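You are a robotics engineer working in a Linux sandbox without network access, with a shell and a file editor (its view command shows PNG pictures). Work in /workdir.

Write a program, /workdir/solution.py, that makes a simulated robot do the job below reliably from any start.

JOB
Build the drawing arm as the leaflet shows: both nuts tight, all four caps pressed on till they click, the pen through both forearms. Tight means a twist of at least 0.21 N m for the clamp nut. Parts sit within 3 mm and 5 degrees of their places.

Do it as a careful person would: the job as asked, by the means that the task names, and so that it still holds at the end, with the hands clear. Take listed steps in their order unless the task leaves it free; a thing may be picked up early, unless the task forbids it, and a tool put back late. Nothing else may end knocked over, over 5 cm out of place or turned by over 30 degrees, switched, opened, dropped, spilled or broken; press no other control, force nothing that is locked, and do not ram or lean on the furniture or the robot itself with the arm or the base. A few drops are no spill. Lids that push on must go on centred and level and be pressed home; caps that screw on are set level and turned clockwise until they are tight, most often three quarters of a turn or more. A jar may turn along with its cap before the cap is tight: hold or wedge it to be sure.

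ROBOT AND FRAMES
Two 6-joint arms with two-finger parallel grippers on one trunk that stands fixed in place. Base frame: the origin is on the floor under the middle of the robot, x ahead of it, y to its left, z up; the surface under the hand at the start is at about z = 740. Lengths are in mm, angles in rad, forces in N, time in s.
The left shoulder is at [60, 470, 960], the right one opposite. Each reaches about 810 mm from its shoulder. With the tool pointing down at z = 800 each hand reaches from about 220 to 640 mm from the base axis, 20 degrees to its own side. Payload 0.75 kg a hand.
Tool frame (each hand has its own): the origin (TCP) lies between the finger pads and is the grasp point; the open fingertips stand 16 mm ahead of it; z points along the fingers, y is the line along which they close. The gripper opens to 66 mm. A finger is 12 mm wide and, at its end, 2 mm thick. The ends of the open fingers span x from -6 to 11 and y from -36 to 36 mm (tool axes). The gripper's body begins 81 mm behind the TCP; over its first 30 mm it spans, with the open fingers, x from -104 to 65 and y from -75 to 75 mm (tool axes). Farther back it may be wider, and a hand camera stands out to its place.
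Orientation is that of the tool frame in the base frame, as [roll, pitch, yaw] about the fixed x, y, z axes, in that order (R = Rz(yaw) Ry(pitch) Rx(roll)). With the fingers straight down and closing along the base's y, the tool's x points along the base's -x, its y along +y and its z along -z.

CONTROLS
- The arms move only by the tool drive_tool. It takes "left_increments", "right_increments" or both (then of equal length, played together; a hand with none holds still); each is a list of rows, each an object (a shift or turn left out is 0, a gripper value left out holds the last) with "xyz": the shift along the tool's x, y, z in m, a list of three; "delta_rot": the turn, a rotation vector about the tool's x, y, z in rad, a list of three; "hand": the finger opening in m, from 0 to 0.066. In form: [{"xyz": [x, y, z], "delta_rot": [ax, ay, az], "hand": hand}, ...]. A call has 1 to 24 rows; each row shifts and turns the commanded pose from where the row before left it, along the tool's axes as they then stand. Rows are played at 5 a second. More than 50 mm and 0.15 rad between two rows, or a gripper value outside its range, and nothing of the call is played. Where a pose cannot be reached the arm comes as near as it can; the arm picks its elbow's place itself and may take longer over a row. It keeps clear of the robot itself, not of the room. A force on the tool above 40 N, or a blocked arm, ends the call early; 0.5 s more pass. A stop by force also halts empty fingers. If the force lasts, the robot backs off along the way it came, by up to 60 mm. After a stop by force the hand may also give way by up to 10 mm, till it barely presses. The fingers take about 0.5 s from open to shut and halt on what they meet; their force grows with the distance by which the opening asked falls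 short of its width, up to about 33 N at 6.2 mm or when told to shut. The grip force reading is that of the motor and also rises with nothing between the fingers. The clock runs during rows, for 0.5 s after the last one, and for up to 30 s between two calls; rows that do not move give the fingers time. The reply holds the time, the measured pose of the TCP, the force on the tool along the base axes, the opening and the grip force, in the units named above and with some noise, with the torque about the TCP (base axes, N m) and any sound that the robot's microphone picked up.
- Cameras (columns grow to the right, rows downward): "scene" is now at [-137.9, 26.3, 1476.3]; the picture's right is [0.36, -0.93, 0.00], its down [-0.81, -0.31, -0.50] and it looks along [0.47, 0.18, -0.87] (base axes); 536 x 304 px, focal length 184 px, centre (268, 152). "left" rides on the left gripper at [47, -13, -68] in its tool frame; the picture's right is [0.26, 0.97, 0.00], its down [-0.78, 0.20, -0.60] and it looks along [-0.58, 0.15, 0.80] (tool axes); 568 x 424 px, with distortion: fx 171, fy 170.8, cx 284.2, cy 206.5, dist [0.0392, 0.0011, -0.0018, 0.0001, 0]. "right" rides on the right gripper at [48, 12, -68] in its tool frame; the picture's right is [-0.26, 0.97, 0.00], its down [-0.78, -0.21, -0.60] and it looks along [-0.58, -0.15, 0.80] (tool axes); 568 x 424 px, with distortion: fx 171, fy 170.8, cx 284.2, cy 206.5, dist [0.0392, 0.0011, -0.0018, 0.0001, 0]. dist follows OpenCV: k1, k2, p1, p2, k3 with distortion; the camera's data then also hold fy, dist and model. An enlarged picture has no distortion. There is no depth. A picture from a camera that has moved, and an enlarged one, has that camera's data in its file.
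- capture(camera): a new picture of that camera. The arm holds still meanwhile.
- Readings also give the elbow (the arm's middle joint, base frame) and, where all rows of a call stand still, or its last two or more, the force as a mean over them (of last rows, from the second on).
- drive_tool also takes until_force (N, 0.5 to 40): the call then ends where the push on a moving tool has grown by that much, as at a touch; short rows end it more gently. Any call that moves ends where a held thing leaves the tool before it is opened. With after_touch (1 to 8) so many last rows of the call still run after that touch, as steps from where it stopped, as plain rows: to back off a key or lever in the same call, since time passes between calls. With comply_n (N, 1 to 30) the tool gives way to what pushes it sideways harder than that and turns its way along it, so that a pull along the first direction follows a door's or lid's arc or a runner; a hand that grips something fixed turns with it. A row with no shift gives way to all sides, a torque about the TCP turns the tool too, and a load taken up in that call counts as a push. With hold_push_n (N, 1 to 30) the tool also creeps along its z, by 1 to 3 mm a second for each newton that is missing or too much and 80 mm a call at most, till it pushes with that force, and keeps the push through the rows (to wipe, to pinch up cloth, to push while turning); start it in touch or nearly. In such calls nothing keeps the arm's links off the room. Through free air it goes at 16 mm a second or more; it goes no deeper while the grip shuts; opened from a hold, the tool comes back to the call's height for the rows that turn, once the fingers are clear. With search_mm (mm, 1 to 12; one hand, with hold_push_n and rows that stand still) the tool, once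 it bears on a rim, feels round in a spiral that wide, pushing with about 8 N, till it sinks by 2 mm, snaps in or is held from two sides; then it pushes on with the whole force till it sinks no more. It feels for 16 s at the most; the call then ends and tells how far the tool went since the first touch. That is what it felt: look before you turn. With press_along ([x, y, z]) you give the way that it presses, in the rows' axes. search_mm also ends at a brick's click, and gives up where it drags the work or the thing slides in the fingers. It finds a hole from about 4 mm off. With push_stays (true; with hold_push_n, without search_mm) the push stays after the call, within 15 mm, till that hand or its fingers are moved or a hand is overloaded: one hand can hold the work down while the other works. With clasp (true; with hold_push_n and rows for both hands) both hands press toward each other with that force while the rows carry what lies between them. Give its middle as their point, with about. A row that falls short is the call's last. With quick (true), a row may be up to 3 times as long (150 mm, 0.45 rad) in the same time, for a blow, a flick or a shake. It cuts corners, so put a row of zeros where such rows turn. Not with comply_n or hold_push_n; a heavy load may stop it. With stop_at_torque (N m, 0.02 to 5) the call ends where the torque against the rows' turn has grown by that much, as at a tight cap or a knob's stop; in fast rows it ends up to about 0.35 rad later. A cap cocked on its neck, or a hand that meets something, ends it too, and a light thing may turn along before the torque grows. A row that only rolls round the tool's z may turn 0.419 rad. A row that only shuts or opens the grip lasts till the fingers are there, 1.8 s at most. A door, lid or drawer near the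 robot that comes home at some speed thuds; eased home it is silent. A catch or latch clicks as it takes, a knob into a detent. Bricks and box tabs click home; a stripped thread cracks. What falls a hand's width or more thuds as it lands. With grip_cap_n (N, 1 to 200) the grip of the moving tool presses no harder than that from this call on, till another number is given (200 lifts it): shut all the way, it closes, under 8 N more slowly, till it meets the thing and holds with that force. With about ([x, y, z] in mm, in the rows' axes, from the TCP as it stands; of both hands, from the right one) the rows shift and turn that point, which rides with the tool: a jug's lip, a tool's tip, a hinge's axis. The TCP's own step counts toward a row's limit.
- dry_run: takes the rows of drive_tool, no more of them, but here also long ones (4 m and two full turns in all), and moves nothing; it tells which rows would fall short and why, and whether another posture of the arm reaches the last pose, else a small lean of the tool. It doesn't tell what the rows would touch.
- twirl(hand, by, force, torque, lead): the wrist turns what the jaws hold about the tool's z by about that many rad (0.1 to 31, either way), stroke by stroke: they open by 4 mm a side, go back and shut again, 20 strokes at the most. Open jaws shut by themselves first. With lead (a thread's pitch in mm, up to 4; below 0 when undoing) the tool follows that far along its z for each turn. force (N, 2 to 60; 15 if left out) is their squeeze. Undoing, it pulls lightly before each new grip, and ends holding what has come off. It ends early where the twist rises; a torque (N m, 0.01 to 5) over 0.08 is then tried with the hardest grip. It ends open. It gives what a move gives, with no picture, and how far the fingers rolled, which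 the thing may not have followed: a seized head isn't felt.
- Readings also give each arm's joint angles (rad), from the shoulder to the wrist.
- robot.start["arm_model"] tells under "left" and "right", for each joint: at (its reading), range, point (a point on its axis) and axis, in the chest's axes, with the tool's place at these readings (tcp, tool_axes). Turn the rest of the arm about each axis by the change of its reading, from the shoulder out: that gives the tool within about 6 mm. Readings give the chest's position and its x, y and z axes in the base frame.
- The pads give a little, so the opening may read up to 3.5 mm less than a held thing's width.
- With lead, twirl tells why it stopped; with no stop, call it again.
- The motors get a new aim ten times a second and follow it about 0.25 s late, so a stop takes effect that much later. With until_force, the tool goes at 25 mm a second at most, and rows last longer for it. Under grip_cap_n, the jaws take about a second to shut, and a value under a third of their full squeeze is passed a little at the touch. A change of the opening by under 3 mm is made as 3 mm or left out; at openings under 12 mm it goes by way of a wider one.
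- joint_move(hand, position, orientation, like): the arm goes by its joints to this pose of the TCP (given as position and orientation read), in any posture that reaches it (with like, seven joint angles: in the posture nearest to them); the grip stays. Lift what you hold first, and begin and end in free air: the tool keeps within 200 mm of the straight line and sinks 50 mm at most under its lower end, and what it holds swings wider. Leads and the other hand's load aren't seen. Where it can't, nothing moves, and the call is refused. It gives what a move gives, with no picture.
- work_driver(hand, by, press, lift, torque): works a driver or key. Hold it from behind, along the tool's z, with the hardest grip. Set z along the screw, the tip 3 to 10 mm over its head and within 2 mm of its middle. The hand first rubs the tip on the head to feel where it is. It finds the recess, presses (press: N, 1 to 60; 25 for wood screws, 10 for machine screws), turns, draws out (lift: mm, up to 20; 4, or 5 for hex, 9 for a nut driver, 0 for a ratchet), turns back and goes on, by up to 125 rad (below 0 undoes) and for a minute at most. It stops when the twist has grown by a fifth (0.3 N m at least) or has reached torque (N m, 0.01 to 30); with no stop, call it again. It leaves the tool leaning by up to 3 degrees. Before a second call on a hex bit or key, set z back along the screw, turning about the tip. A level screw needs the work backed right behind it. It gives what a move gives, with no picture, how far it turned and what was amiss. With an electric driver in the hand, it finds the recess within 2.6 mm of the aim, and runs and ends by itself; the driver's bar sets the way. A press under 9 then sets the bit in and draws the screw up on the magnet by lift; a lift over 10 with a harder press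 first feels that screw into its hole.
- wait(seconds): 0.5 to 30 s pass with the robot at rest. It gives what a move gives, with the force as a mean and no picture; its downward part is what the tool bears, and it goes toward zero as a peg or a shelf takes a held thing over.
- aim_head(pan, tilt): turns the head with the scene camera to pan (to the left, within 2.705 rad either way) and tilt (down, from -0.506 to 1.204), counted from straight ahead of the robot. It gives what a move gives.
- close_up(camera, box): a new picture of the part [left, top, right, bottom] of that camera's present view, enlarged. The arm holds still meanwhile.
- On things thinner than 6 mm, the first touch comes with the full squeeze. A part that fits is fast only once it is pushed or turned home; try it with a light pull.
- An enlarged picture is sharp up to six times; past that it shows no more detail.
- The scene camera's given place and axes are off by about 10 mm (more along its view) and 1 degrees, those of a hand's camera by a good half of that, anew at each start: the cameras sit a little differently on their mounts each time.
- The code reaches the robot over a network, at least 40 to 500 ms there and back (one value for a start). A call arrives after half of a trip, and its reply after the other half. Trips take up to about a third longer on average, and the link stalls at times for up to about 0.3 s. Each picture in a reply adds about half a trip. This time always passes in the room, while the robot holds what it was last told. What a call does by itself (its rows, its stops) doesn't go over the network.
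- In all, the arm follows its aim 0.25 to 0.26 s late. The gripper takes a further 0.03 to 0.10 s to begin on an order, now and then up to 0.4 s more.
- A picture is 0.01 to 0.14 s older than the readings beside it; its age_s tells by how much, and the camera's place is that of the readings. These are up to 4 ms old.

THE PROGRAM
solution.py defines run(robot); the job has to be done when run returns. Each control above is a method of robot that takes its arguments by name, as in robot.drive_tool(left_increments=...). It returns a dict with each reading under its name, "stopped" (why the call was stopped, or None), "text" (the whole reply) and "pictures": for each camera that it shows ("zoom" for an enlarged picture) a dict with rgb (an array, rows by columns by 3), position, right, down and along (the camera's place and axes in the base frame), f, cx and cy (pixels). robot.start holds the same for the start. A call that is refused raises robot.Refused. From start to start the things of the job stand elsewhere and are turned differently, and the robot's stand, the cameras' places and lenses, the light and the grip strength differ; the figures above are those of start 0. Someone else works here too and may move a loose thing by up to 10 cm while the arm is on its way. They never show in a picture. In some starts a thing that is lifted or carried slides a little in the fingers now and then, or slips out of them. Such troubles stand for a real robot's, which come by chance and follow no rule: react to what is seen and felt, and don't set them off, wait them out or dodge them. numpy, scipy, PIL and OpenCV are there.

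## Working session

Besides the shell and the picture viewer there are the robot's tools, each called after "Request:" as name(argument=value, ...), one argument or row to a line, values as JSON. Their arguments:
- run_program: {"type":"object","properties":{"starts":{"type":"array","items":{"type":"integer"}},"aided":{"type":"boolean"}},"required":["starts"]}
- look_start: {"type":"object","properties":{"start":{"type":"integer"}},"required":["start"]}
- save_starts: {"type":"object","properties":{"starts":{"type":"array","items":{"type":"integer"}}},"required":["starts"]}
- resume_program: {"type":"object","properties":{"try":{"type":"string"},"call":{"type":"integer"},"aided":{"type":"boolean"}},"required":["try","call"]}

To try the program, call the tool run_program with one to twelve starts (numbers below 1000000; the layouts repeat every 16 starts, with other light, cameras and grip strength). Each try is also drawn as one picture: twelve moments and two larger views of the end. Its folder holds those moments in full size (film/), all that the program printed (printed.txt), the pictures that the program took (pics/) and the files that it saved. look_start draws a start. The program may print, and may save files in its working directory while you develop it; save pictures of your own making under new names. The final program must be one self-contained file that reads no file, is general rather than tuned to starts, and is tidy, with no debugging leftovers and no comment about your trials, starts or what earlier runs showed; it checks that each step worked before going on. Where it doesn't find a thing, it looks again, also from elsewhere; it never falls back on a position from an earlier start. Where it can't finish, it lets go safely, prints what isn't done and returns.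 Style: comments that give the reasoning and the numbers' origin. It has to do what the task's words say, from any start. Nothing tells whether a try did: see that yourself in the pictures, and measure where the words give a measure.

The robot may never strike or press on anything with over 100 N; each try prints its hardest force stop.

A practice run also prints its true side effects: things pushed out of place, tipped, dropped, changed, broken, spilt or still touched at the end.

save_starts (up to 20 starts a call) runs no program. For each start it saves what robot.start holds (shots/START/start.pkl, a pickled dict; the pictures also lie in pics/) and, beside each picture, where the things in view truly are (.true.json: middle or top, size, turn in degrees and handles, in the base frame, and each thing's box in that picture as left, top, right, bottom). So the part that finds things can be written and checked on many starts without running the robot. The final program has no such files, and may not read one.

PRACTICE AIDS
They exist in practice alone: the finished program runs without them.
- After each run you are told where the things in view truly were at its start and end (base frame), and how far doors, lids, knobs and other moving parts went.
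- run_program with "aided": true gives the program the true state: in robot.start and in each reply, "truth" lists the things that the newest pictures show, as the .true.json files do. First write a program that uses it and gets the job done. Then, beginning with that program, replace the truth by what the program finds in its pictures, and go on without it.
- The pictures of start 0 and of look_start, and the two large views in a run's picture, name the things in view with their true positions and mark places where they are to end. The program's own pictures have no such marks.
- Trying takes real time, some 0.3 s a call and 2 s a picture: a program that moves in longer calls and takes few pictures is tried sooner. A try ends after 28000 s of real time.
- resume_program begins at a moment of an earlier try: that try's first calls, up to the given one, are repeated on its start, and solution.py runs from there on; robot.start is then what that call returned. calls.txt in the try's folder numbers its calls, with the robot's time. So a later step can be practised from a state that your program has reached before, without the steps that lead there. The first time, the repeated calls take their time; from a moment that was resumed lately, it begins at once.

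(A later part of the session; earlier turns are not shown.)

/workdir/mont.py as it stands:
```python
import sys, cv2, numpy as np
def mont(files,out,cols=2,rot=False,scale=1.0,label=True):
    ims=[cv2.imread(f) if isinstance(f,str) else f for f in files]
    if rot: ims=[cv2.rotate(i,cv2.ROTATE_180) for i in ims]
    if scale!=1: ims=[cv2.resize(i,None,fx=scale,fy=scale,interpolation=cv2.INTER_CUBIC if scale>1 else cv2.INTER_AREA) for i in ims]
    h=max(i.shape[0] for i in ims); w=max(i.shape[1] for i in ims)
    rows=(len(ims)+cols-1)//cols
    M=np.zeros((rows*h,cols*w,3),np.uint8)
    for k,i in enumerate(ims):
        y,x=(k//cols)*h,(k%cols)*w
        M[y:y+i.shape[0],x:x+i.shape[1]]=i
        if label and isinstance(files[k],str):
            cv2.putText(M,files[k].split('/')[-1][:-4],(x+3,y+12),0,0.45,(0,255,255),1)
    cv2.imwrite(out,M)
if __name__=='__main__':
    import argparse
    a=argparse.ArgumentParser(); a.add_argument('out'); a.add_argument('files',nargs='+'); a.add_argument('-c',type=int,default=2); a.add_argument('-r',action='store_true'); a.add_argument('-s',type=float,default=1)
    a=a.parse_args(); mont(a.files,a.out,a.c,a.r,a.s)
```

Request:
run_program(
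  starts=[48,49,50,51,52,54,56,57,59,61,62,63],
)

```text
start 48: the program ran to its end; ended at 2066 s after 976 calls; force stops 0; side effects: none; picture: runs/030_start48/film.png
truly, at the start (base frame, mm): drawing slate middle [365.0, 300.0, 761.0], turned -90.0 degrees; servo motor middle [291.0, 183.0, 780.0], turned -28.0 degrees; upper arm middle [485.0, 397.0, 768.0], turned -90.0 degrees; spacer ring middle [342.0, -90.0, 755.0], turned 53.0 degrees; footed forearm middle [565.0, 381.0, 775.0], turned -90.0 degrees; servo motor middle [363.0, -142.0, 780.0], turned -24.0 degrees; upper arm middle [430.0, 397.0, 768.0], turned -90.0 degrees; spacer ring middle [273.0, -289.0, 745.0], turned 17.0 degrees; plain forearm middle [495.0, -204.0, 763.0], turned -90.0 degrees; clamp bar middle [575.0, -190.0, 762.0], turned -90.0 degrees; felt pen middle [574.0, -320.0, 802.0], turned -90.0 degrees; shaft cap middle [450.0, 209.0, 756.0], turned -135.0 degrees; elbow cap middle [271.0, -237.0, 747.0], turned 97.0 degrees; clamp nut middle [555.0, 287.0, 757.0], turned 26.0 degrees; shaft cap middle [382.0, 201.0, 756.0], turned 138.0 degrees; elbow cap middle [244.0, -318.0, 747.0], turned 75.0 degrees
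truly, at the end (base frame, mm): drawing slate middle [324.0, 7.0, 763.0], turned 91.0 degrees; servo motor middle [453.0, 39.0, 790.0], turned -89.0 degrees; upper arm middle [420.0, 63.0, 815.0], turned 134.0 degrees; spacer ring middle [398.0, 86.0, 820.0], turned -130.0 degrees; footed forearm middle [362.0, 47.0, 791.0], turned -132.0 degrees; servo motor middle [454.0, -21.0, 790.0], turned -89.0 degrees; upper arm middle [421.0, -45.0, 815.0], turned -134.0 degrees; plain forearm middle [362.0, -29.0, 820.0], turned 133.0 degrees; clamp bar middle [466.0, 10.0, 800.0], turned -89.0 degrees; felt pen middle [328.0, 9.0, 818.0], turned -52.0 degrees; shaft cap middle [443.0, 39.0, 819.0], turned 123.0 degrees; clamp nut middle [466.0, 67.0, 810.0], turned 15.0 degrees; shaft cap middle [444.0, -21.0, 819.0], turned -133.0 degrees; clamp nut middle [468.0, -47.0, 811.0], turned 30.0 degrees; teal t-shirt middle [650.0, -539.0, 775.0], its own corners (two of the hem, then the upper outer ends) [[655.0, -458.0, 742.0], [673.0, -534.0, 741.0], [552.0, -555.0, 741.0], [723.0, -478.0, 743.0]], the middle of its top edge [598.0, -631.0, 742.0], 17% lying open
Could not run the left nut down: something is under the left hand.
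Could not run the left nut down: the base is not where it was.
next: [] calls 976 cpu 187 min 54 [('snap', 4)]

start 49: the program ran to its end; ended at 1959 s after 734 calls; force stops 0; side effects: none; picture: runs/030_start49/film.png
truly, at the start (base frame, mm): drawing slate middle [365.0, 250.0, 761.0], turned -90.0 degrees; servo motor middle [481.0, 260.0, 780.0], turned 44.0 degrees; upper arm middle [485.0, 348.0, 768.0], turned -90.0 degrees; spacer ring middle [463.0, -135.0, 755.0], turned -165.0 degrees; footed forearm middle [565.0, 332.0, 775.0], turned -90.0 degrees; servo motor middle [351.0, -185.0, 780.0], turned -80.0 degrees; upper arm middle [430.0, 348.0, 768.0], turned -90.0 degrees; spacer ring middle [420.0, -300.0, 755.0], turned -90.0 degrees; plain forearm middle [495.0, -253.0, 763.0], turned -90.0 degrees; clamp bar middle [575.0, -240.0, 762.0], turned -90.0 degrees; felt pen middle [574.0, -370.0, 802.0], turned -90.0 degrees; shaft cap middle [359.0, 142.0, 756.0], turned -111.0 degrees; elbow cap middle [258.0, -306.0, 746.0], turned -11.0 degrees; clamp nut middle [621.0, 270.0, 757.0], turned -85.0 degrees; shaft cap middle [304.0, 77.0, 756.0], turned 149.0 degrees; elbow cap middle [355.0, -350.0, 756.0], turned -90.0 degrees
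truly, at the end (base frame, mm): drawing slate middle [341.0, 18.0, 763.0], turned 93.0 degrees; servo motor middle [469.0, 54.0, 790.0], turned -87.0 degrees; upper arm middle [485.0, 348.0, 768.0], turned -90.0 degrees; spacer ring middle [463.0, -135.0, 755.0], turned -165.0 degrees; footed forearm middle [565.0, 332.0, 775.0], turned -90.0 degrees; servo motor middle [472.0, -6.0, 790.0], turned -87.0 degrees; upper arm middle [430.0, 348.0, 768.0], turned -90.0 degrees; spacer ring middle [420.0, -300.0, 755.0], turned -90.0 degrees; plain forearm middle [495.0, -253.0, 763.0], turned -90.0 degrees; clamp bar middle [484.0, 26.0, 800.0], turned -88.0 degrees; felt pen middle [574.0, -370.0, 802.0], turned -90.0 degrees; shaft cap middle [359.0, 142.0, 756.0], turned -111.0 degrees; elbow cap middle [258.0, -306.0, 746.0], turned -11.0 degrees; clamp nut middle [482.0, 82.0, 811.0], turned -58.0 degrees; shaft cap middle [405.0, 149.0, 756.0], turned -174.0 degrees; elbow cap middle [355.0, -350.0, 756.0], turned -90.0 degrees
Could not fit the clamp bar: the clamp bar has turned in the hand.
Could not tighten the right nut: the right nut is not on its stud.
Could not fit the right nut: the nut is not where it was.
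Could not fit the right nut: the nut is not where it was.
Could not fit the right nut: no nut is to be seen.
Could not fit the right nut: no nut is to be seen.
Could not fit the right nut: no nut is to be seen.
Could not fit the right nut: no nut is to be seen.
next: ['fit the right nut'] calls 734 cpu 173 min 39 []

start 50: the program ran to its end; ended at 2382 s after 949 calls; force stops 0; side effects: da pen is still touched; picture: runs/030_start50/film.png
truly, at the start (base frame, mm): drawing slate middle [365.0, 250.0, 761.0], turned -90.0 degrees; servo motor middle [313.0, 34.0, 780.0], turned 159.0 degrees; upper arm middle [485.0, 348.0, 768.0], turned -90.0 degrees; spacer ring middle [308.0, -133.0, 755.0], turned 150.0 degrees; footed forearm middle [565.0, 332.0, 775.0], turned -90.0 degrees; servo motor middle [439.0, -199.0, 780.0], turned 87.0 degrees; upper arm middle [430.0, 348.0, 768.0], turned -90.0 degrees; spacer ring middle [521.0, -466.0, 745.0], turned 100.0 degrees; plain forearm middle [495.0, -253.0, 763.0], turned -90.0 degrees; clamp bar middle [575.0, -240.0, 762.0], turned -90.0 degrees; felt pen middle [574.0, -370.0, 802.0], turned -90.0 degrees; shaft cap middle [361.0, 168.0, 756.0], turned 156.0 degrees; elbow cap middle [355.0, -300.0, 756.0], turned -90.0 degrees; clamp nut middle [671.0, 304.0, 747.0], turned -83.0 degrees; shaft cap middle [480.0, 183.0, 756.0], turned -20.0 degrees; elbow cap middle [314.0, -451.0, 746.0], turned -10.0 degrees
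truly, at the end (base frame, mm): drawing slate middle [327.0, 8.0, 763.0], turned 90.0 degrees; servo motor middle [456.0, 38.0, 790.0], turned -90.0 degrees; upper arm middle [423.0, 62.0, 815.0], turned 134.0 degrees; spacer ring middle [400.0, 86.0, 820.0], turned 47.0 degrees; footed forearm middle [364.0, 46.0, 791.0], turned -133.0 degrees; servo motor middle [455.0, -21.0, 790.0], turned -90.0 degrees; upper arm middle [422.0, -45.0, 815.0], turned -135.0 degrees; plain forearm middle [364.0, -29.0, 821.0], turned 132.0 degrees; clamp bar middle [470.0, 8.0, 800.0], turned -90.0 degrees; felt pen middle [552.0, -245.0, 858.0], turned 5.0 degrees; shaft cap middle [445.0, -22.0, 819.0], turned -91.0 degrees; elbow cap middle [400.0, 86.0, 832.0], turned 114.0 degrees; clamp nut middle [470.0, 65.0, 811.0], turned -161.0 degrees; shaft cap middle [446.0, 38.0, 819.0], turned -3.0 degrees; plotter lesson board middle [465.0, 0.0, 771.0], turned -90.0 degrees; drawing arm leaflet middle [762.0, -34.0, 873.0], turned -87.0 degrees
Traceback (most recent call last):
  File "solution.py", line 821, in play
    self.send(rows, last, **options)
    ~~~~~~~~~^^^^^^^^^^^^^^^^^^^^^^^
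  File "solution.py", line 825, in send
    reply = self.link.call('drive_tool', **{self.side + '_increments': rows[first:first + 24]}, **options)
  File "solution.py", line 2508, in _counted
    if OWN[0]>LIMIT[0] or time.time()-T0>60*LIMIT[1]: raise SystemError('guard: out of calls or time')
                                                      ^^^^^^^^^^^^^^^^^^^^^^^^^^^^^^^^^^^^^^^^^^^^^^^^
SystemError: guard: out of calls or time
next: ['fit the pen'] calls 950 cpu 144 min 68 [('snap', 4)]

start 51: the program ran to its end; ended at 2659 s after 1029 calls; force stops 0; side effects: da pen is still touched; picture: runs/030_start51/film.png
truly, at the start (base frame, mm): drawing slate middle [415.0, 150.0, 761.0], turned -90.0 degrees; servo motor middle [553.0, 158.0, 780.0], turned -152.0 degrees; upper arm middle [535.0, 247.0, 768.0], turned -90.0 degrees; spacer ring middle [317.0, -227.0, 745.0], turned -12.0 degrees; footed forearm middle [615.0, 231.0, 775.0], turned -90.0 degrees; servo motor middle [419.0, -283.0, 780.0], turned -115.0 degrees; upper arm middle [480.0, 247.0, 768.0], turned -90.0 degrees; spacer ring middle [470.0, -400.0, 755.0], turned -90.0 degrees; plain forearm middle [545.0, -354.0, 763.0], turned -90.0 degrees; clamp bar middle [625.0, -340.0, 762.0], turned -90.0 degrees; felt pen middle [624.0, -470.0, 802.0], turned -90.0 degrees; shaft cap middle [363.0, 178.0, 756.0], turned 0.0 degrees; elbow cap middle [447.0, -559.0, 746.0], turned 5.0 degrees; clamp nut middle [612.0, 60.0, 757.0], turned -173.0 degrees; shaft cap middle [483.0, 33.0, 756.0], turned 125.0 degrees; elbow cap middle [322.0, -452.0, 747.0], turned -89.0 degrees
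truly, at the end (base frame, mm): drawing slate middle [326.0, -14.0, 763.0], turned 93.0 degrees; servo motor middle [452.0, 23.0, 790.0], turned -87.0 degrees; upper arm middle [418.0, 45.0, 815.0], turned 138.0 degrees; spacer ring middle [394.0, 67.0, 819.0], turned -130.0 degrees; footed forearm middle [360.0, 25.0, 790.0], turned -130.0 degrees; servo motor middle [456.0, -37.0, 790.0], turned -86.0 degrees; upper arm middle [424.0, -62.0, 815.0], turned -130.0 degrees; plain forearm middle [365.0, -49.0, 821.0], turned 135.0 degrees; clamp bar middle [467.0, -5.0, 800.0], turned -87.0 degrees; felt pen middle [626.0, -471.0, 814.0], turned -90.0 degrees; shaft cap middle [446.0, -37.0, 819.0], turned 99.0 degrees; clamp nut middle [465.0, 51.0, 810.0], turned -10.0 degrees; shaft cap middle [443.0, 23.0, 819.0], turned 155.0 degrees; teal t-shirt middle [700.0, -689.0, 775.0], its own corners (two of the hem, then the upper outer ends) [[705.0, -608.0, 742.0], [723.0, -684.0, 741.0], [602.0, -705.0, 741.0], [773.0, -628.0, 743.0]], the middle of its top edge [648.0, -781.0, 742.0], 17% lying open; plotter lesson board middle [515.0, -100.0, 771.0], turned -90.0 degrees
Could not fit the left servo: the servo has turned in the hand.
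Traceback (most recent call last):
  File "solution.py", line 821, in play
    self.send(rows, last, **options)
    ~~~~~~~~~^^^^^^^^^^^^^^^^^^^^^^^
  File "solution.py", line 825, in send
    reply = self.link.call('drive_tool', **{self.side + '_increments': rows[first:first + 24]}, **options)
  File "solution.py", line 2508, in _counted
    if OWN[0]>LIMIT[0] or time.time()-T0>60*LIMIT[1]: raise SystemError('guard: out of calls or time')
                                                      ^^^^^^^^^^^^^^^^^^^^^^^^^^^^^^^^^^^^^^^^^^^^^^^^
SystemError: guard: out of calls or time
next: ['fit the pen'] calls 1030 cpu 208 min 68 [('snap', 4)]

start 52: the program ran to its end; ended at 2033 s after 937 calls; force stops 0; side effects: none; picture: runs/030_start52/film.png
truly, at the start (base frame, mm): drawing slate middle [415.0, 200.0, 761.0], turned -90.0 degrees; servo motor middle [488.0, 89.0, 780.0], turned -90.0 degrees; upper arm middle [535.0, 298.0, 768.0], turned -90.0 degrees; spacer ring middle [505.0, -199.0, 755.0], turned -91.0 degrees; footed forearm middle [615.0, 282.0, 775.0], turned -90.0 degrees; servo motor middle [284.0, -221.0, 750.0], turned -167.0 degrees; upper arm middle [480.0, 298.0, 768.0], turned -90.0 degrees; spacer ring middle [470.0, -350.0, 755.0], turned -90.0 degrees; plain forearm middle [545.0, -303.0, 763.0], turned -90.0 degrees; clamp bar middle [625.0, -290.0, 762.0], turned -90.0 degrees; felt pen middle [624.0, -420.0, 802.0], turned -90.0 degrees; shaft cap middle [519.0, 209.0, 756.0], turned -172.0 degrees; elbow cap middle [309.0, -350.0, 746.0], turned 136.0 degrees; clamp nut middle [562.0, 112.0, 757.0], turned -42.0 degrees; shaft cap middle [382.0, 84.0, 756.0], turned 67.0 degrees; elbow cap middle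 [457.0, -530.0, 746.0], turned 100.0 degrees
truly, at the end (base frame, mm): drawing slate middle [320.0, 4.0, 763.0], turned 85.0 degrees; servo motor middle [451.0, 23.0, 790.0], turned -95.0 degrees; upper arm middle [411.0, -58.0, 815.0], turned -139.0 degrees; spacer ring middle [399.0, 73.0, 820.0], turned -148.0 degrees; footed forearm middle [359.0, 37.0, 790.0], turned -138.0 degrees; servo motor middle [446.0, -37.0, 790.0], turned -94.0 degrees; upper arm middle [420.0, 49.0, 815.0], turned 130.0 degrees; spacer ring middle [386.0, -79.0, 809.0], turned -15.0 degrees; plain forearm middle [353.0, -38.0, 821.0], turned 129.0 degrees; clamp bar middle [462.0, -8.0, 800.0], turned -95.0 degrees; felt pen middle [321.0, 3.0, 818.0], turned -19.0 degrees; shaft cap middle [436.0, -36.0, 819.0], turned 116.0 degrees; elbow cap middle [398.0, 74.0, 831.0], turned 48.0 degrees; clamp nut middle [467.0, 49.0, 810.0], turned 106.0 degrees; shaft cap middle [441.0, 23.0, 819.0], turned 115.0 degrees; clamp nut middle [458.0, -65.0, 811.0], turned -27.0 degrees
next: [] calls 937 cpu 176 min 52 [('snap', 4)]

start 54: the program ran to its end; ended at 2119 s after 960 calls; force stops 0; side effects: none; picture: runs/030_start54/film.png
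truly, at the start (base frame, mm): drawing slate middle [365.0, 300.0, 761.0], turned -90.0 degrees; servo motor middle [239.0, 164.0, 750.0], turned -22.0 degrees; upper arm middle [485.0, 397.0, 768.0], turned -90.0 degrees; spacer ring middle [296.0, -42.0, 755.0], turned -39.0 degrees; footed forearm middle [565.0, 381.0, 775.0], turned -90.0 degrees; servo motor middle [414.0, 190.0, 780.0], turned 110.0 degrees; upper arm middle [430.0, 397.0, 768.0], turned -90.0 degrees; spacer ring middle [420.0, -250.0, 755.0], turned -90.0 degrees; plain forearm middle [495.0, -204.0, 763.0], turned -90.0 degrees; clamp bar middle [575.0, -190.0, 762.0], turned -90.0 degrees; felt pen middle [574.0, -320.0, 802.0], turned -90.0 degrees; shaft cap middle [332.0, 216.0, 756.0], turned 61.0 degrees; elbow cap middle [372.0, -407.0, 746.0], turned -102.0 degrees; clamp nut middle [620.0, -71.0, 757.0], turned 167.0 degrees; shaft cap middle [273.0, 18.0, 746.0], turned -70.0 degrees; clamp nut middle [495.0, -320.0, 757.0], turned -90.0 degrees
truly, at the end (base frame, mm): drawing slate middle [323.0, 6.0, 763.0], turned 91.0 degrees; servo motor middle [453.0, -21.0, 790.0], turned -88.0 degrees; upper arm middle [420.0, -45.0, 815.0], turned -133.0 degrees; spacer ring middle [395.0, 86.0, 819.0], turned -65.0 degrees; footed forearm middle [360.0, 45.0, 790.0], turned -131.0 degrees; servo motor middle [451.0, 39.0, 790.0], turned -89.0 degrees; upper arm middle [418.0, 62.0, 815.0], turned 135.0 degrees; spacer ring middle [398.0, -69.0, 809.0], turned -34.0 degrees; plain forearm middle [361.0, -31.0, 821.0], turned 134.0 degrees; clamp bar middle [465.0, 11.0, 800.0], turned -89.0 degrees; felt pen middle [574.0, -321.0, 802.0], turned -90.0 degrees; shaft cap middle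 [441.0, 39.0, 819.0], turned 163.0 degrees; elbow cap middle [335.0, -131.0, 756.0], turned -124.0 degrees; clamp nut middle [464.0, 67.0, 810.0], turned -73.0 degrees; shaft cap middle [443.0, -21.0, 819.0], turned -154.0 degrees; clamp nut middle [467.0, -47.0, 811.0], turned 26.0 degrees
Could not fit the left elbow cap: the elbow cap is not in the hand as it should be.
Could not fit the left elbow cap: the elbow cap is not in the hand as it should be.
Could not fit the left elbow cap: the elbow cap is not in the hand as it should be.
Could not fit the left elbow cap: the elbow cap is not in the hand as it should be.
Could not fit the left elbow cap: the elbow cap is not in the hand as it should be.
Could not fit the left elbow cap: the elbow cap is not in the hand as it should be.
next: ['fit the left elbow cap'] calls 960 cpu 161 min 53 [('snap', 2)]

start 56: the program ran to its end; ended at 1868 s after 832 calls; force stops 0; side effects: none; picture: runs/030_start56/film.png
truly, at the start (base frame, mm): drawing slate middle [365.0, 150.0, 761.0], turned -90.0 degrees; servo motor middle [295.0, 57.0, 780.0], turned -8.0 degrees; upper arm middle [485.0, 247.0, 768.0], turned -90.0 degrees; spacer ring middle [453.0, -335.0, 755.0], turned 115.0 degrees; footed forearm middle [565.0, 231.0, 775.0], turned -90.0 degrees; servo motor middle [419.0, -273.0, 780.0], turned 16.0 degrees; upper arm middle [430.0, 247.0, 768.0], turned -90.0 degrees; spacer ring middle [420.0, -400.0, 755.0], turned -90.0 degrees; plain forearm middle [495.0, -354.0, 763.0], turned -90.0 degrees; clamp bar middle [575.0, -340.0, 762.0], turned -90.0 degrees; felt pen middle [574.0, -470.0, 802.0], turned -90.0 degrees; shaft cap middle [503.0, 98.0, 756.0], turned 26.0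 degrees; elbow cap middle [355.0, -400.0, 756.0], turned -90.0 degrees; clamp nut middle [577.0, 136.0, 757.0], turned 89.0 degrees; shaft cap middle [485.0, 159.0, 756.0], turned 5.0 degrees; elbow cap middle [409.0, -556.0, 746.0], turned -25.0 degrees
truly, at the end (base frame, mm): drawing slate middle [324.0, -16.0, 763.0], turned 87.0 degrees; servo motor middle [454.0, 9.0, 790.0], turned -92.0 degrees; upper arm middle [418.0, -74.0, 815.0], turned -136.0 degrees; spacer ring middle [400.0, 58.0, 820.0], turned 45.0 degrees; footed forearm middle [362.0, 19.0, 790.0], turned -135.0 degrees; servo motor middle [451.0, -51.0, 790.0], turned -92.0 degrees; upper arm middle [422.0, 33.0, 815.0], turned 132.0 degrees; spacer ring middle [395.0, -96.0, 809.0], turned -79.0 degrees; plain forearm middle [360.0, -56.0, 821.0], turned 130.0 degrees; clamp bar middle [467.0, -22.0, 800.0], turned 88.0 degrees; felt pen middle [326.0, -17.0, 818.0], turned 34.0 degrees; shaft cap middle [441.0, -51.0, 819.0], turned -7.0 degrees; clamp nut middle [469.0, 35.0, 811.0], turned 82.0 degrees; shaft cap middle [444.0, 9.0, 819.0], turned 14.0 degrees; elbow cap middle [395.0, -97.0, 831.0], turned 27.0 degrees; clamp nut middle [464.0, -79.0, 810.0], turned -162.0 degrees
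next: [] calls 832 cpu 149 min 47 [('snap', 4)]

start 57: the program ran to its end; ended at 2018 s after 905 calls; force stops 0; side effects: none; picture: runs/030_start57/film.png
truly, at the start (base frame, mm): drawing slate middle [365.0, 300.0, 761.0], turned -90.0 degrees; servo motor middle [264.0, 106.0, 775.0], turned 129.0 degrees; upper arm middle [485.0, 397.0, 768.0], turned -90.0 degrees; spacer ring middle [447.0, -223.0, 755.0], turned -128.0 degrees; footed forearm middle [565.0, 381.0, 775.0], turned -90.0 degrees; servo motor middle [299.0, -192.0, 780.0], turned 139.0 degrees; upper arm middle [430.0, 397.0, 768.0], turned -90.0 degrees; spacer ring middle [510.0, -409.0, 745.0], turned -164.0 degrees; plain forearm middle [495.0, -204.0, 763.0], turned -90.0 degrees; clamp bar middle [575.0, -190.0, 762.0], turned -90.0 degrees; felt pen middle [574.0, -320.0, 802.0], turned -90.0 degrees; shaft cap middle [417.0, 177.0, 756.0], turned 34.0 degrees; elbow cap middle [259.0, -298.0, 746.0], turned 32.0 degrees; clamp nut middle [520.0, 186.0, 757.0], turned 28.0 degrees; shaft cap middle [297.0, 266.0, 756.0], turned 108.0 degrees; elbow cap middle [353.0, -408.0, 746.0], turned 143.0 degrees
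truly, at the end (base frame, mm): drawing slate middle [319.0, 5.0, 763.0], turned 90.0 degrees; servo motor middle [447.0, 35.0, 790.0], turned -90.0 degrees; upper arm middle [415.0, 59.0, 815.0], turned 134.0 degrees; spacer ring middle [392.0, 82.0, 820.0], turned -4.0 degrees; footed forearm middle [355.0, 43.0, 791.0], turned -133.0 degrees; servo motor middle [447.0, -25.0, 790.0], turned -90.0 degrees; upper arm middle [414.0, -48.0, 815.0], turned -134.0 degrees; spacer ring middle [392.0, -71.0, 809.0], turned -95.0 degrees; plain forearm middle [355.0, -32.0, 820.0], turned 132.0 degrees; clamp bar middle [461.0, 6.0, 800.0], turned -90.0 degrees; felt pen middle [321.0, 6.0, 818.0], turned -57.0 degrees; shaft cap middle [437.0, -25.0, 819.0], turned 124.0 degrees; clamp nut middle [461.0, 62.0, 811.0], turned -16.0 degrees; shaft cap middle [437.0, 35.0, 819.0], turned -117.0 degrees; clamp nut middle [461.0, -52.0, 810.0], turned -40.0 degrees
Could not fit the left elbow cap: the fingers missed the elbow cap.
next: [] calls 905 cpu 193 min 56 [('snap', 4)]

start 59: the program ran to its end; ended at 2026 s after 872 calls; force stops 0; side effects: none; picture: runs/030_start59/film.png
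truly, at the start (base frame, mm): drawing slate middle [365.0, 300.0, 761.0], turned -90.0 degrees; servo motor middle [301.0, -13.0, 780.0], turned -87.0 degrees; upper arm middle [485.0, 397.0, 768.0], turned -90.0 degrees; spacer ring middle [421.0, -159.0, 755.0], turned -76.0 degrees; footed forearm middle [565.0, 381.0, 775.0], turned -90.0 degrees; servo motor middle [457.0, -84.0, 780.0], turned -10.0 degrees; upper arm middle [430.0, 397.0, 768.0], turned -90.0 degrees; spacer ring middle [420.0, -250.0, 755.0], turned -90.0 degrees; plain forearm middle [495.0, -204.0, 763.0], turned -90.0 degrees; clamp bar middle [575.0, -190.0, 762.0], turned -90.0 degrees; felt pen middle [574.0, -320.0, 802.0], turned -90.0 degrees; shaft cap middle [305.0, 155.0, 756.0], turned -114.0 degrees; elbow cap middle [355.0, -250.0, 756.0], turned -90.0 degrees; clamp nut middle [635.0, 320.0, 757.0], turned 170.0 degrees; shaft cap middle [328.0, 62.0, 756.0], turned 132.0 degrees; elbow cap middle [326.0, -408.0, 746.0], turned -160.0 degrees
truly, at the end (base frame, mm): drawing slate middle [318.0, 7.0, 763.0], turned 92.0 degrees; servo motor middle [448.0, -18.0, 790.0], turned -88.0 degrees; upper arm middle [416.0, -43.0, 815.0], turned -132.0 degrees; spacer ring middle [390.0, 88.0, 820.0], turned -122.0 degrees; footed forearm middle [355.0, 47.0, 791.0], turned -131.0 degrees; servo motor middle [445.0, 41.0, 790.0], turned -88.0 degrees; upper arm middle [413.0, 64.0, 815.0], turned 134.0 degrees; spacer ring middle [394.0, -67.0, 809.0], turned -43.0 degrees; plain forearm middle [357.0, -29.0, 820.0], turned 134.0 degrees; clamp bar middle [460.0, 13.0, 800.0], turned -88.0 degrees; felt pen middle [322.0, 9.0, 818.0], turned -53.0 degrees; shaft cap middle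 [438.0, -19.0, 819.0], turned -62.0 degrees; elbow cap middle [390.0, 88.0, 832.0], turned 151.0 degrees; clamp nut middle [458.0, 69.0, 810.0], turned -13.0 degrees; shaft cap middle [435.0, 41.0, 819.0], turned 80.0 degrees; clamp nut middle [462.0, -45.0, 811.0], turned -25.0 degrees
Could not fit the left upper arm: the left upper arm is not in its place.
next: [] calls 872 cpu 202 min 57 [('snap', 4)]

start 61: the program ran to its end; ended at 2401 s after 878 calls; force stops 0; side effects: none; picture: runs/030_start61/film.png
truly, at the start (base frame, mm): drawing slate middle [465.0, 100.0, 761.0], turned -90.0 degrees; servo motor middle [460.0, -3.0, 780.0], turned -20.0 degrees; upper arm middle [585.0, 197.0, 768.0], turned -90.0 degrees; spacer ring middle [475.0, -322.0, 755.0], turned 110.0 degrees; footed forearm middle [665.0, 181.0, 775.0], turned -90.0 degrees; servo motor middle [394.0, -236.0, 780.0], turned -172.0 degrees; upper arm middle [530.0, 197.0, 768.0], turned -90.0 degrees; spacer ring middle [520.0, -450.0, 755.0], turned -90.0 degrees; plain forearm middle [595.0, -404.0, 763.0], turned -90.0 degrees; clamp bar middle [675.0, -390.0, 762.0], turned -90.0 degrees; felt pen middle [674.0, -520.0, 802.0], turned -90.0 degrees; shaft cap middle [545.0, 14.0, 756.0], turned 113.0 degrees; elbow cap middle [455.0, -450.0, 756.0], turned -90.0 degrees; clamp nut middle [655.0, 48.0, 757.0], turned -178.0 degrees; shaft cap middle [406.0, -26.0, 756.0], turned -48.0 degrees; elbow cap middle [357.0, -454.0, 746.0], turned 72.0 degrees
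truly, at the end (base frame, mm): drawing slate middle [368.0, -77.0, 763.0], turned -95.0 degrees; servo motor middle [499.0, -59.0, 790.0], turned -95.0 degrees; upper arm middle [459.0, -139.0, 815.0], turned -139.0 degrees; spacer ring middle [475.0, -322.0, 755.0], turned 110.0 degrees; footed forearm middle [682.0, 245.0, 760.0], turned -129.0 degrees; servo motor middle [494.0, -119.0, 790.0], turned -95.0 degrees; upper arm middle [468.0, -33.0, 815.0], turned 130.0 degrees; spacer ring middle [434.0, -161.0, 809.0], turned 22.0 degrees; plain forearm middle [595.0, -404.0, 763.0], turned -90.0 degrees; clamp bar middle [510.0, -89.0, 800.0], turned -95.0 degrees; felt pen middle [674.0, -521.0, 802.0], turned -90.0 degrees; shaft cap middle [484.0, -118.0, 819.0], turned 150.0 degrees; clamp nut middle [515.0, -33.0, 810.0], turned 52.0 degrees; shaft cap middle [489.0, -58.0, 819.0], turned -18.0 degrees; elbow cap middle [357.0, -454.0, 746.0], turned 72.0 degrees; clamp nut middle [505.0, -147.0, 811.0], turned 15.0 degrees
Could not fit the footed forearm: the footed forearm has turned in the hand.
Could not fit the footed forearm: the left arm was stopped: stopped in row 11 (left hand): the held thing left the tool; the commanded pose is now the measured one.
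Could not fit the footed forearm: no way was found to take the footed forearm.
Could not fit the footed forearm: no way was found to take the footed forearm.
Could not fit the footed forearm: no way was found to take the footed forearm.
Could not fit the footed forearm: no way was found to take the footed forearm.
next: ['fit the footed forearm'] calls 878 cpu 322 min 63 [('snap', 2)]

start 62: the program ran to its end; ended at 2177 s after 927 calls; force stops 0; side effects: none; picture: runs/030_start62/film.png
truly, at the start (base frame, mm): drawing slate middle [365.0, 200.0, 761.0], turned -90.0 degrees; servo motor middle [308.0, -32.0, 780.0], turned 0.0 degrees; upper arm middle [485.0, 297.0, 768.0], turned -90.0 degrees; spacer ring middle [306.0, -253.0, 755.0], turned 65.0 degrees; footed forearm middle [565.0, 281.0, 775.0], turned -90.0 degrees; servo motor middle [260.0, -99.0, 774.0], turned 82.0 degrees; upper arm middle [430.0, 297.0, 768.0], turned -90.0 degrees; spacer ring middle [420.0, -350.0, 755.0], turned -90.0 degrees; plain forearm middle [495.0, -304.0, 763.0], turned -90.0 degrees; clamp bar middle [575.0, -290.0, 762.0], turned -90.0 degrees; felt pen middle [574.0, -420.0, 802.0], turned -90.0 degrees; shaft cap middle [348.0, 94.0, 756.0], turned 85.0 degrees; elbow cap middle [355.0, -350.0, 756.0], turned -90.0 degrees; clamp nut middle [579.0, 176.0, 757.0], turned 132.0 degrees; elbow cap middle [355.0, -400.0, 756.0], turned -90.0 degrees; clamp nut middle [480.0, -516.0, 747.0], turned -70.0 degrees
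truly, at the end (base frame, mm): drawing slate middle [324.0, -5.0, 763.0], turned 88.0 degrees; servo motor middle [454.0, 21.0, 790.0], turned -92.0 degrees; upper arm middle [423.0, 46.0, 815.0], turned 131.0 degrees; spacer ring middle [401.0, 71.0, 820.0], turned -35.0 degrees; footed forearm middle [364.0, 33.0, 791.0], turned -134.0 degrees; servo motor middle [452.0, -39.0, 790.0], turned -92.0 degrees; upper arm middle [419.0, -62.0, 815.0], turned -136.0 degrees; spacer ring middle [395.0, -84.0, 809.0], turned -84.0 degrees; plain forearm middle [361.0, -44.0, 820.0], turned 130.0 degrees; clamp bar middle [467.0, -9.0, 800.0], turned -92.0 degrees; felt pen middle [328.0, -4.0, 818.0], turned -102.0 degrees; shaft cap middle [442.0, -39.0, 819.0], turned -62.0 degrees; elbow cap middle [401.0, 71.0, 832.0], turned 121.0 degrees; clamp nut middle [469.0, 47.0, 810.0], turned 83.0 degrees; elbow cap middle [395.0, -85.0, 831.0], turned -39.0 degrees; clamp nut middle [465.0, -67.0, 811.0], turned 125.0 degrees
next: [] calls 927 cpu 192 min 55 [('snap', 5), ('pop', 1)]

start 63: the program ran to its end; ended at 959 s after 373 calls; force stops 0; side effects: none; picture: runs/030_start63/film.png
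truly, at the start (base frame, mm): drawing slate middle [465.0, 200.0, 761.0], turned -90.0 degrees; servo motor middle [533.0, 106.0, 780.0], turned -122.0 degrees; upper arm middle [585.0, 297.0, 768.0], turned -90.0 degrees; spacer ring middle [461.0, -275.0, 755.0], turned 51.0 degrees; footed forearm middle [665.0, 281.0, 775.0], turned -90.0 degrees; servo motor middle [394.0, -153.0, 780.0], turned 39.0 degrees; upper arm middle [530.0, 297.0, 768.0], turned -90.0 degrees; spacer ring middle [520.0, -350.0, 755.0], turned -90.0 degrees; plain forearm middle [595.0, -304.0, 763.0], turned -90.0 degrees; clamp bar middle [675.0, -290.0, 762.0], turned -90.0 degrees; felt pen middle [674.0, -420.0, 802.0], turned -90.0 degrees; shaft cap middle [534.0, 190.0, 756.0], turned -17.0 degrees; elbow cap middle [370.0, -347.0, 746.0], turned 83.0 degrees; clamp nut middle [702.0, 184.0, 757.0], turned -154.0 degrees; shaft cap middle [445.0, 89.0, 756.0], turned 8.0 degrees; elbow cap middle [455.0, -400.0, 756.0], turned -90.0 degrees
truly, at the end (base frame, mm): drawing slate middle [379.0, -5.0, 763.0], turned 90.0 degrees; servo motor middle [507.0, 24.0, 790.0], turned -90.0 degrees; upper arm middle [585.0, 298.0, 768.0], turned -90.0 degrees; spacer ring middle [461.0, -275.0, 755.0], turned 51.0 degrees; footed forearm middle [665.0, 282.0, 775.0], turned -90.0 degrees; servo motor middle [507.0, -36.0, 790.0], turned -90.0 degrees; upper arm middle [530.0, 298.0, 768.0], turned -90.0 degrees; plain forearm middle [595.0, -303.0, 763.0], turned -90.0 degrees; clamp bar middle [521.0, -6.0, 800.0], turned -90.0 degrees; felt pen middle [674.0, -420.0, 802.0], turned -90.0 degrees; shaft cap middle [534.0, 190.0, 756.0], turned -17.0 degrees; elbow cap middle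 [370.0, -347.0, 746.0], turned 83.0 degrees; clamp nut middle [702.0, 184.0, 757.0], turned -154.0 degrees; shaft cap middle [414.0, 279.0, 756.0], turned 170.0 degrees; elbow cap middle [455.0, -400.0, 756.0], turned -90.0 degrees; clamp nut middle [599.0, -511.0, 747.0], turned 22.0 degrees
Could not fit the left nut: no way was found to take the nut.
Could not fit the left nut: no way was found to take the nut.
Could not fit the left nut: no way was found to take the nut.
Could not fit the left nut: no way was found to take the nut.
Could not fit the left nut: no way was found to take the nut.
Could not fit the left nut: no way was found to take the nut.
next: ['fit the left nut'] calls 373 cpu 172 min 21 []
```

View /workdir/runs/030_start56/film.png

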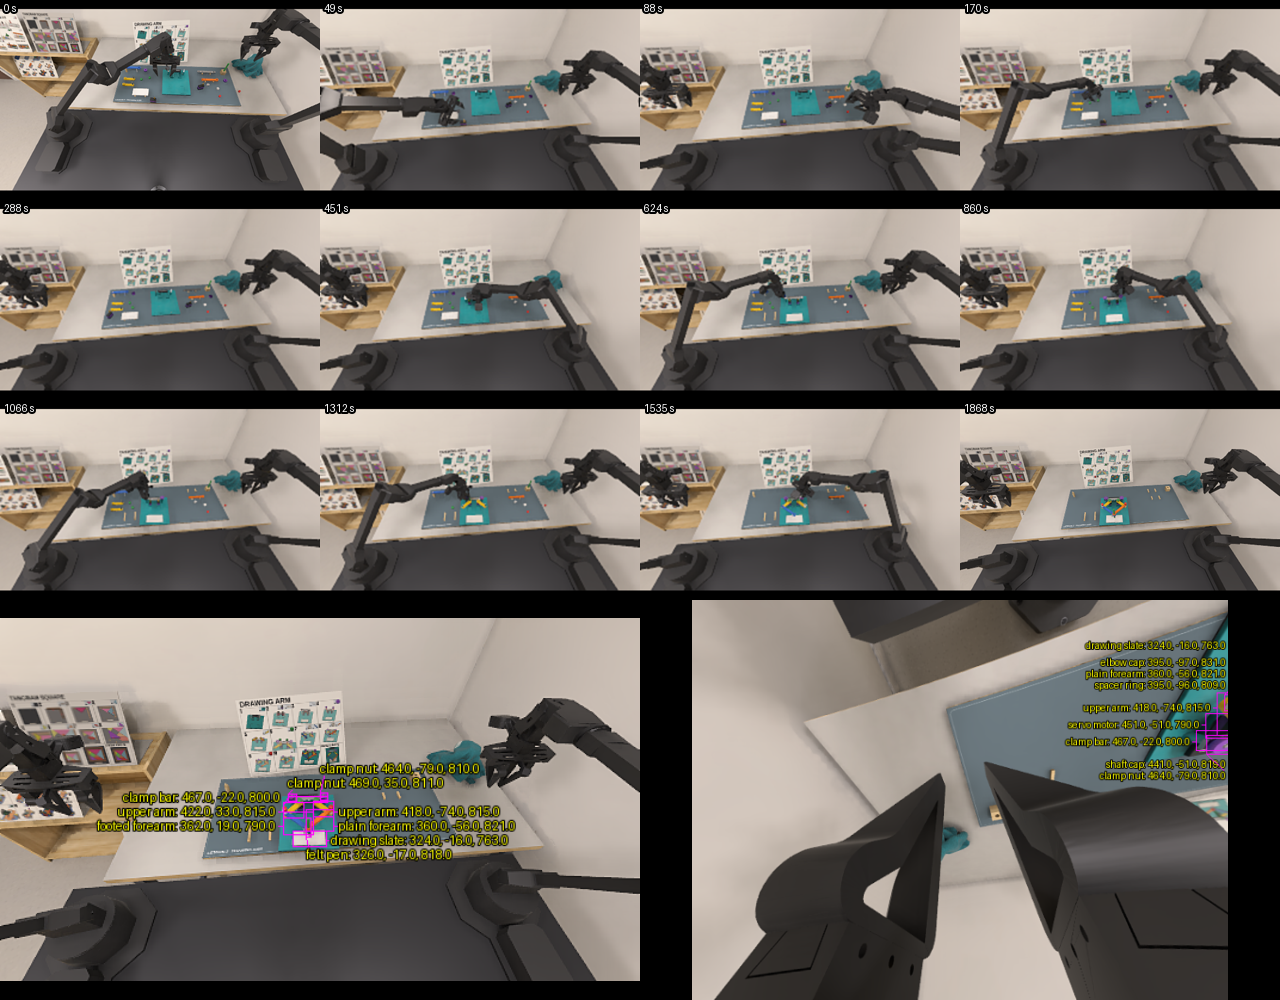

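```bash
cd /workdir; awk '/TASK fit the right nut/{p=1} p' runs/030_start49/log.txt | grep -vE "settled|sunk|base " | cut -c1-130 | head -90
```

```text
367 TASK fit the right nut
369 resync [0.2 -34.4 26.9 2.1 -15.4 -4.4] [-1.6 25.9 -17.4 -1.7 10.5 7.4]
373 inspect nut 0.99 [0.1 3.0 -0.0 0.1 0.0 0.0]
378 grip 25.10 miss [0.6 -0.3 0.3 0.1 -0.2 0.3] [0.6 -0.1 -0.4 0.0 -0.2 -0.0]
379 move right True 1.44 lean 15.00 [0.0 0.0 8.5] 44 44
383 load nut 0.95 [-0.3 -0.1 -0.4 0.0 0.1 0.1] 0.95
383 room 0.59 67.06 1.34
391 after 0.93 [0.2 -0.1 7.1] [0.3 3.5]
391 CHECKPOINT fit the right nut t 933 cpu 97
391 TASK run the right nut down
395 nut 0.86 [0.2 0.2 6.3] [-0.3 -0.3]
399 reach [0.4 1.5 6.6] lean 7.93
401 wound 3.10 -0.05 24.40 stopped in row 9 (right hand): the torqu
405 nut 0.88 [-5.7 -10.1 5.7] [-0.2 -0.0]
407 nut 0.88 [-0.7 -0.4 6.2] [-0.1 -0.1]
411 reach [0.1 0.8 1.1] lean 4.93
413 wound 5.79 0.02 25.70 None
416 nut 0.87 [-1.0 -2.1 5.1] [-0.3 0.0]
419 reach [0.1 0.2 1.5] lean 4.43
421 wound 5.79 0.06 25.40 None
424 nut 0.87 [-1.3 -2.2 4.1] [-0.3 0.0]
426 nut 0.86 [-0.6 -0.2 3.8] [-0.2 0.0]
430 reach [0.3 -0.3 1.8] lean 3.43
432 wound 5.78 0.01 25.70 None
435 nut 0.86 [-0.6 -0.8 3.1] [-0.3 0.0]
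440 reach [0.0 1.2 0.6] lean 2.93
442 wound 5.78 0.03 25.70 None
445 nut 0.87 [-1.0 -1.4 1.6] [-0.3 -0.2]
451 reach [0.4 0.7 0.1] lean 2.43
453 wound 5.79 0.04 25.70 None
456 nut 0.88 [-0.6 -0.8 0.8] [-0.3 -0.1]
460 reach [-0.5 0.0 5.1] lean 2.43
462 wound 2.76 -0.00 0.00 stopped in row 8 (right hand): the held 
465 CHECKPOINT run the right nut down t 1110 cpu 101
465 TASK tighten the right nut
466 nut 0.32 [-1.7 -1.4 -5.6] [0.0 0.2]
468 nut 0.91 [9.5 0.6 1.0] [-0.3 -0.0]
468 TROUBLE tighten the right nut: the right nut is not on its stud 
477 survey [414.2 22.9] 2.26
477 TASK fit the right nut
480 inspect nut 0.46 [14.8 7.2 1.9 114.9 -9.5 -33.1]
481 inspect nut 0.41 [9.1 -5.0 10.9 -150.6 1.5 -7.1]
481 TROUBLE fit the right nut: the nut is not where it was 
484 resync [8.2 -3.8 -13.1 -2.2 9.8 21.5] [-1.9 5.9 13.8 1.5 -10.8 -8.5]
491 survey [414.2 23.0] 2.22
491 TASK fit the right nut
494 inspect nut 0.44 [15.0 7.7 3.5 114.1 -12.7 -32.7]
495 inspect nut 0.50 [13.7 7.8 -4.9 54.9 -18.9 -8.5]
495 TROUBLE fit the right nut: the nut is not where it was 
504 survey [414.2 23.0] 2.22
504 TASK fit the right nut
507 search nut []
510 search nut []
513 search nut []
517 search nut []
521 search nut []
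526 search nut []
530 search nut []
532 search nut []
536 search nut []
538 search nut []
541 search nut []
545 search nut []
549 search nut []
554 search nut []
554 TROUBLE fit the right nut: no nut is to be seen 
563 survey [414.2 23.0] 2.22
563 TASK fit the right nut
566 search nut []
569 search nut []
573 search nut []
576 search nut []
580 search nut []
585 search nut []
589 search nut []
591 search nut []
595 search nut []
597 search nut []
601 search nut []
604 search nut []
608 search nut []
613 search nut []
613 TROUBLE fit the right nut: no nut is to be seen 
622 survey [414.2 23.0] 2.22
622 TASK fit the right nut
625 search nut []
629 search nut []
632 search nut []
635 search nut []
639 search nut []
```

```bash
cd /workdir && awk '$1>=452 && $1<=482' runs/030_start49/log.txt | cut -c1-150; sed -n '457,468p' runs/030_start49/calls.txt | cut -c1-200; d=runs/030_start49; python3 mont.py /tmp/m.png $d/n0456_nut.jpg $d/n0466_nut.jpg $d/n0467_base.jpg $d/n0468_nut.jpg $d/n0480_inspect.jpg $d/n0507_search.jpg -c 3 -s 1
```

```text
453 wound 5.79 0.04 25.70 None
456 nut 0.88 [-0.6 -0.8 0.8] [-0.3 -0.1]
457 settled 1 [-0.3 0.3 -0.3] push 3.69 bias [-1.9 5.9 13.8 1.5 -10.8 -8.5]
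460 reach [-0.5 0.0 5.1] lean 2.43
462 wound 2.76 -0.00 0.00 stopped in row 8 (right hand): the held 
465 CHECKPOINT run the right nut down t 1110 cpu 101
465 TASK tighten the right nut
466 nut 0.32 [-1.7 -1.4 -5.6] [0.0 0.2]
467 base 0.41 [-1.8 11.6 -1.0 0.0 -0.6 0.5]
467 base 0.61 [-3.1 11.5 -0.4 0.0 0.0 2.1]
468 nut 0.91 [9.5 0.6 1.0] [-0.3 -0.0]
468 TROUBLE tighten the right nut: the right nut is not on its stud 
477 survey [414.2 22.9] 2.26
477 TASK fit the right nut
480 inspect nut 0.46 [14.8 7.2 1.9 114.9 -9.5 -33.1]
481 inspect nut 0.41 [9.1 -5.0 10.9 -150.6 1.5 -7.1]
481 TROUBLE fit the right nut: the nut is not where it was 
457 1091.9 s drive_tool
458 1093.3 s drive_tool
459 1094.8 s drive_tool
460 1096.0 s drive_tool
461 1099.2 s drive_tool
462 1103.1 s drive_tool
463 1104.2 s joint_move
464 1107.2 s drive_tool
465 1109.6 s drive_tool
466 1110.0 s close_up
467 1110.7 s close_up
468 1111.9 s close_up
```

View /tmp/m.png

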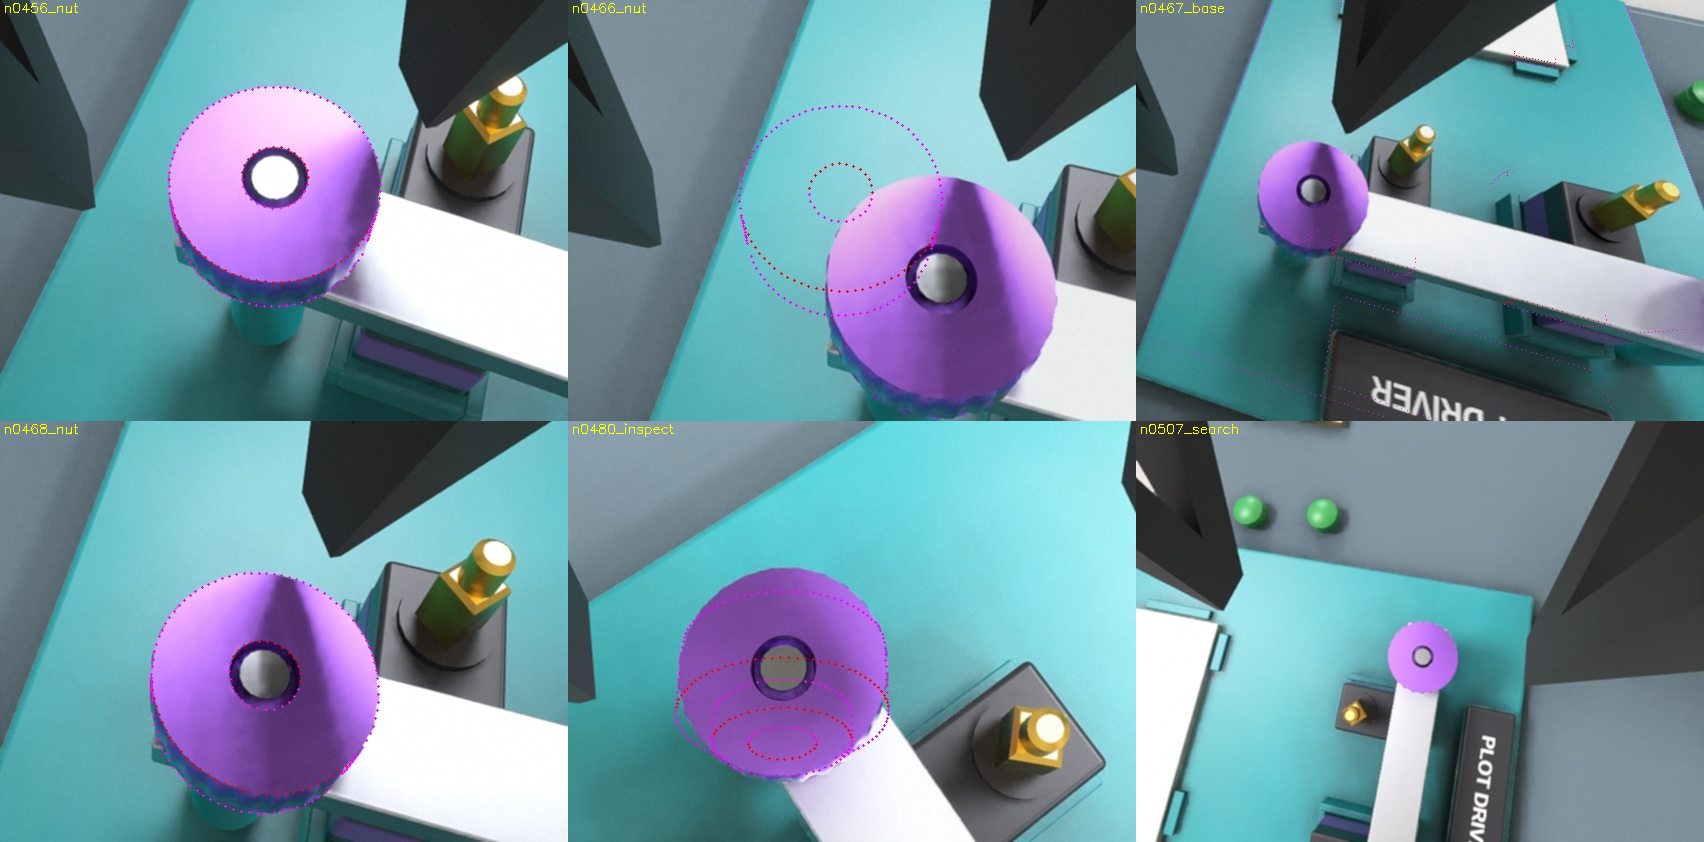

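```bash
cd /workdir && awk '/TASK fit the left elbow cap/{p=1} p' runs/030_start54/log.txt | grep -vE "settled|sunk|base " | cut -c1-130 | head -50; d=runs/030_start54; python3 mont.py /tmp/m.png $(ls $d/n*_load.jpg | tail -6) -c 3 -s 1
```

```text
752 TASK fit the left elbow cap
756 inspect elbow cap 0.93 [-0.4 1.0 0.6 0.0 -0.0 -3.3]
762 grip 13.90 miss [0.9 0.4 0.1 0.4 0.1 -0.1] [-0.9 -0.2 -0.3 -0.0 0.3 0.0]
763 move right True 1.33 lean 29.51 [0.0 0.0 6.5] 31 31
767 load elbow cap 0.00 [0.0 0.0 0.0 -0.0 -0.0 0.0] 0.00
767 TROUBLE fit the left elbow cap: the elbow cap is not in the hand as it should be 
790 survey [398.6 4.0] 1.17
790 TASK fit the left elbow cap
793 inspect elbow cap 0.86 [-0.8 1.2 0.2 -0.0 -0.1 -0.3]
798 grip 13.60 miss [0.7 -0.3 -0.9 -0.1 -0.2 0.0] [0.7 0.2 0.2 -0.0 -0.0 0.1]
799 move right True 1.36 lean 30.73 [0.0 0.0 6.5] 31 31
805 load elbow cap 0.00 [0.0 0.0 0.0 -0.0 -0.0 -0.0] 0.00
805 TROUBLE fit the left elbow cap: the elbow cap is not in the hand as it should be 
828 survey [399.1 4.0] 1.14
828 TASK fit the left elbow cap
831 inspect elbow cap 0.94 [-1.8 4.6 0.4 0.0 -0.0 4.3]
836 grip 13.90 miss [0.8 -0.2 0.5 0.1 -0.0 -0.2] [0.2 -0.0 -0.2 -0.0 0.0 -0.0]
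837 move right True 1.18 lean 36.27 [0.0 0.0 6.5] 31 31
842 load elbow cap 0.00 [-0.0 -0.0 0.0 -0.0 -0.0 -0.0] 0.00
842 TROUBLE fit the left elbow cap: the elbow cap is not in the hand as it should be 
865 survey [399.1 4.0] 1.15
865 TASK fit the left elbow cap
868 inspect elbow cap 0.95 [-0.4 1.4 0.6 -0.0 -0.1 -8.2]
873 grip 13.90 miss [0.8 0.7 0.5 0.5 -0.1 -0.2] [0.3 -0.0 -0.3 -0.0 -0.0 0.0]
874 move right True 1.43 lean 33.95 [0.0 0.0 6.5] 31 31
877 load elbow cap 0.00 [0.0 0.0 0.0 0.0 -0.0 -0.0] 0.00
877 TROUBLE fit the left elbow cap: the elbow cap is not in the hand as it should be 
898 survey [399.1 4.0] 1.15
898 TASK fit the left elbow cap
902 inspect elbow cap 0.98 [0.6 1.1 -0.2 0.2 0.2 -3.3]
907 grip 13.60 miss [0.4 0.5 -0.4 0.4 0.0 -0.0] [1.3 0.6 -0.4 0.2 -0.4 0.1]
908 move right True 1.56 lean -31.28 [0.0 0.0 6.5] 31 31
912 load elbow cap 0.00 [0.0 0.0 0.0 -0.0 -0.0 -0.0] 0.00
912 TROUBLE fit the left elbow cap: the elbow cap is not in the hand as it should be 
935 survey [399.1 4.0] 1.15
935 TASK fit the left elbow cap
939 inspect elbow cap 0.98 [-0.9 1.2 0.8 0.2 0.3 0.0]
945 grip 13.90 miss [0.2 -0.3 -0.5 0.3 0.3 0.0] [1.5 0.8 0.2 0.1 -0.6 -0.2]
946 move right True 1.66 lean -25.13 [0.0 0.0 6.5] 31 31
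950 load elbow cap 0.00 [0.0 0.0 0.0 -0.0 0.0 -0.0] 0.00
950 TROUBLE fit the left elbow cap: the elbow cap is not in the hand as it should be 
```

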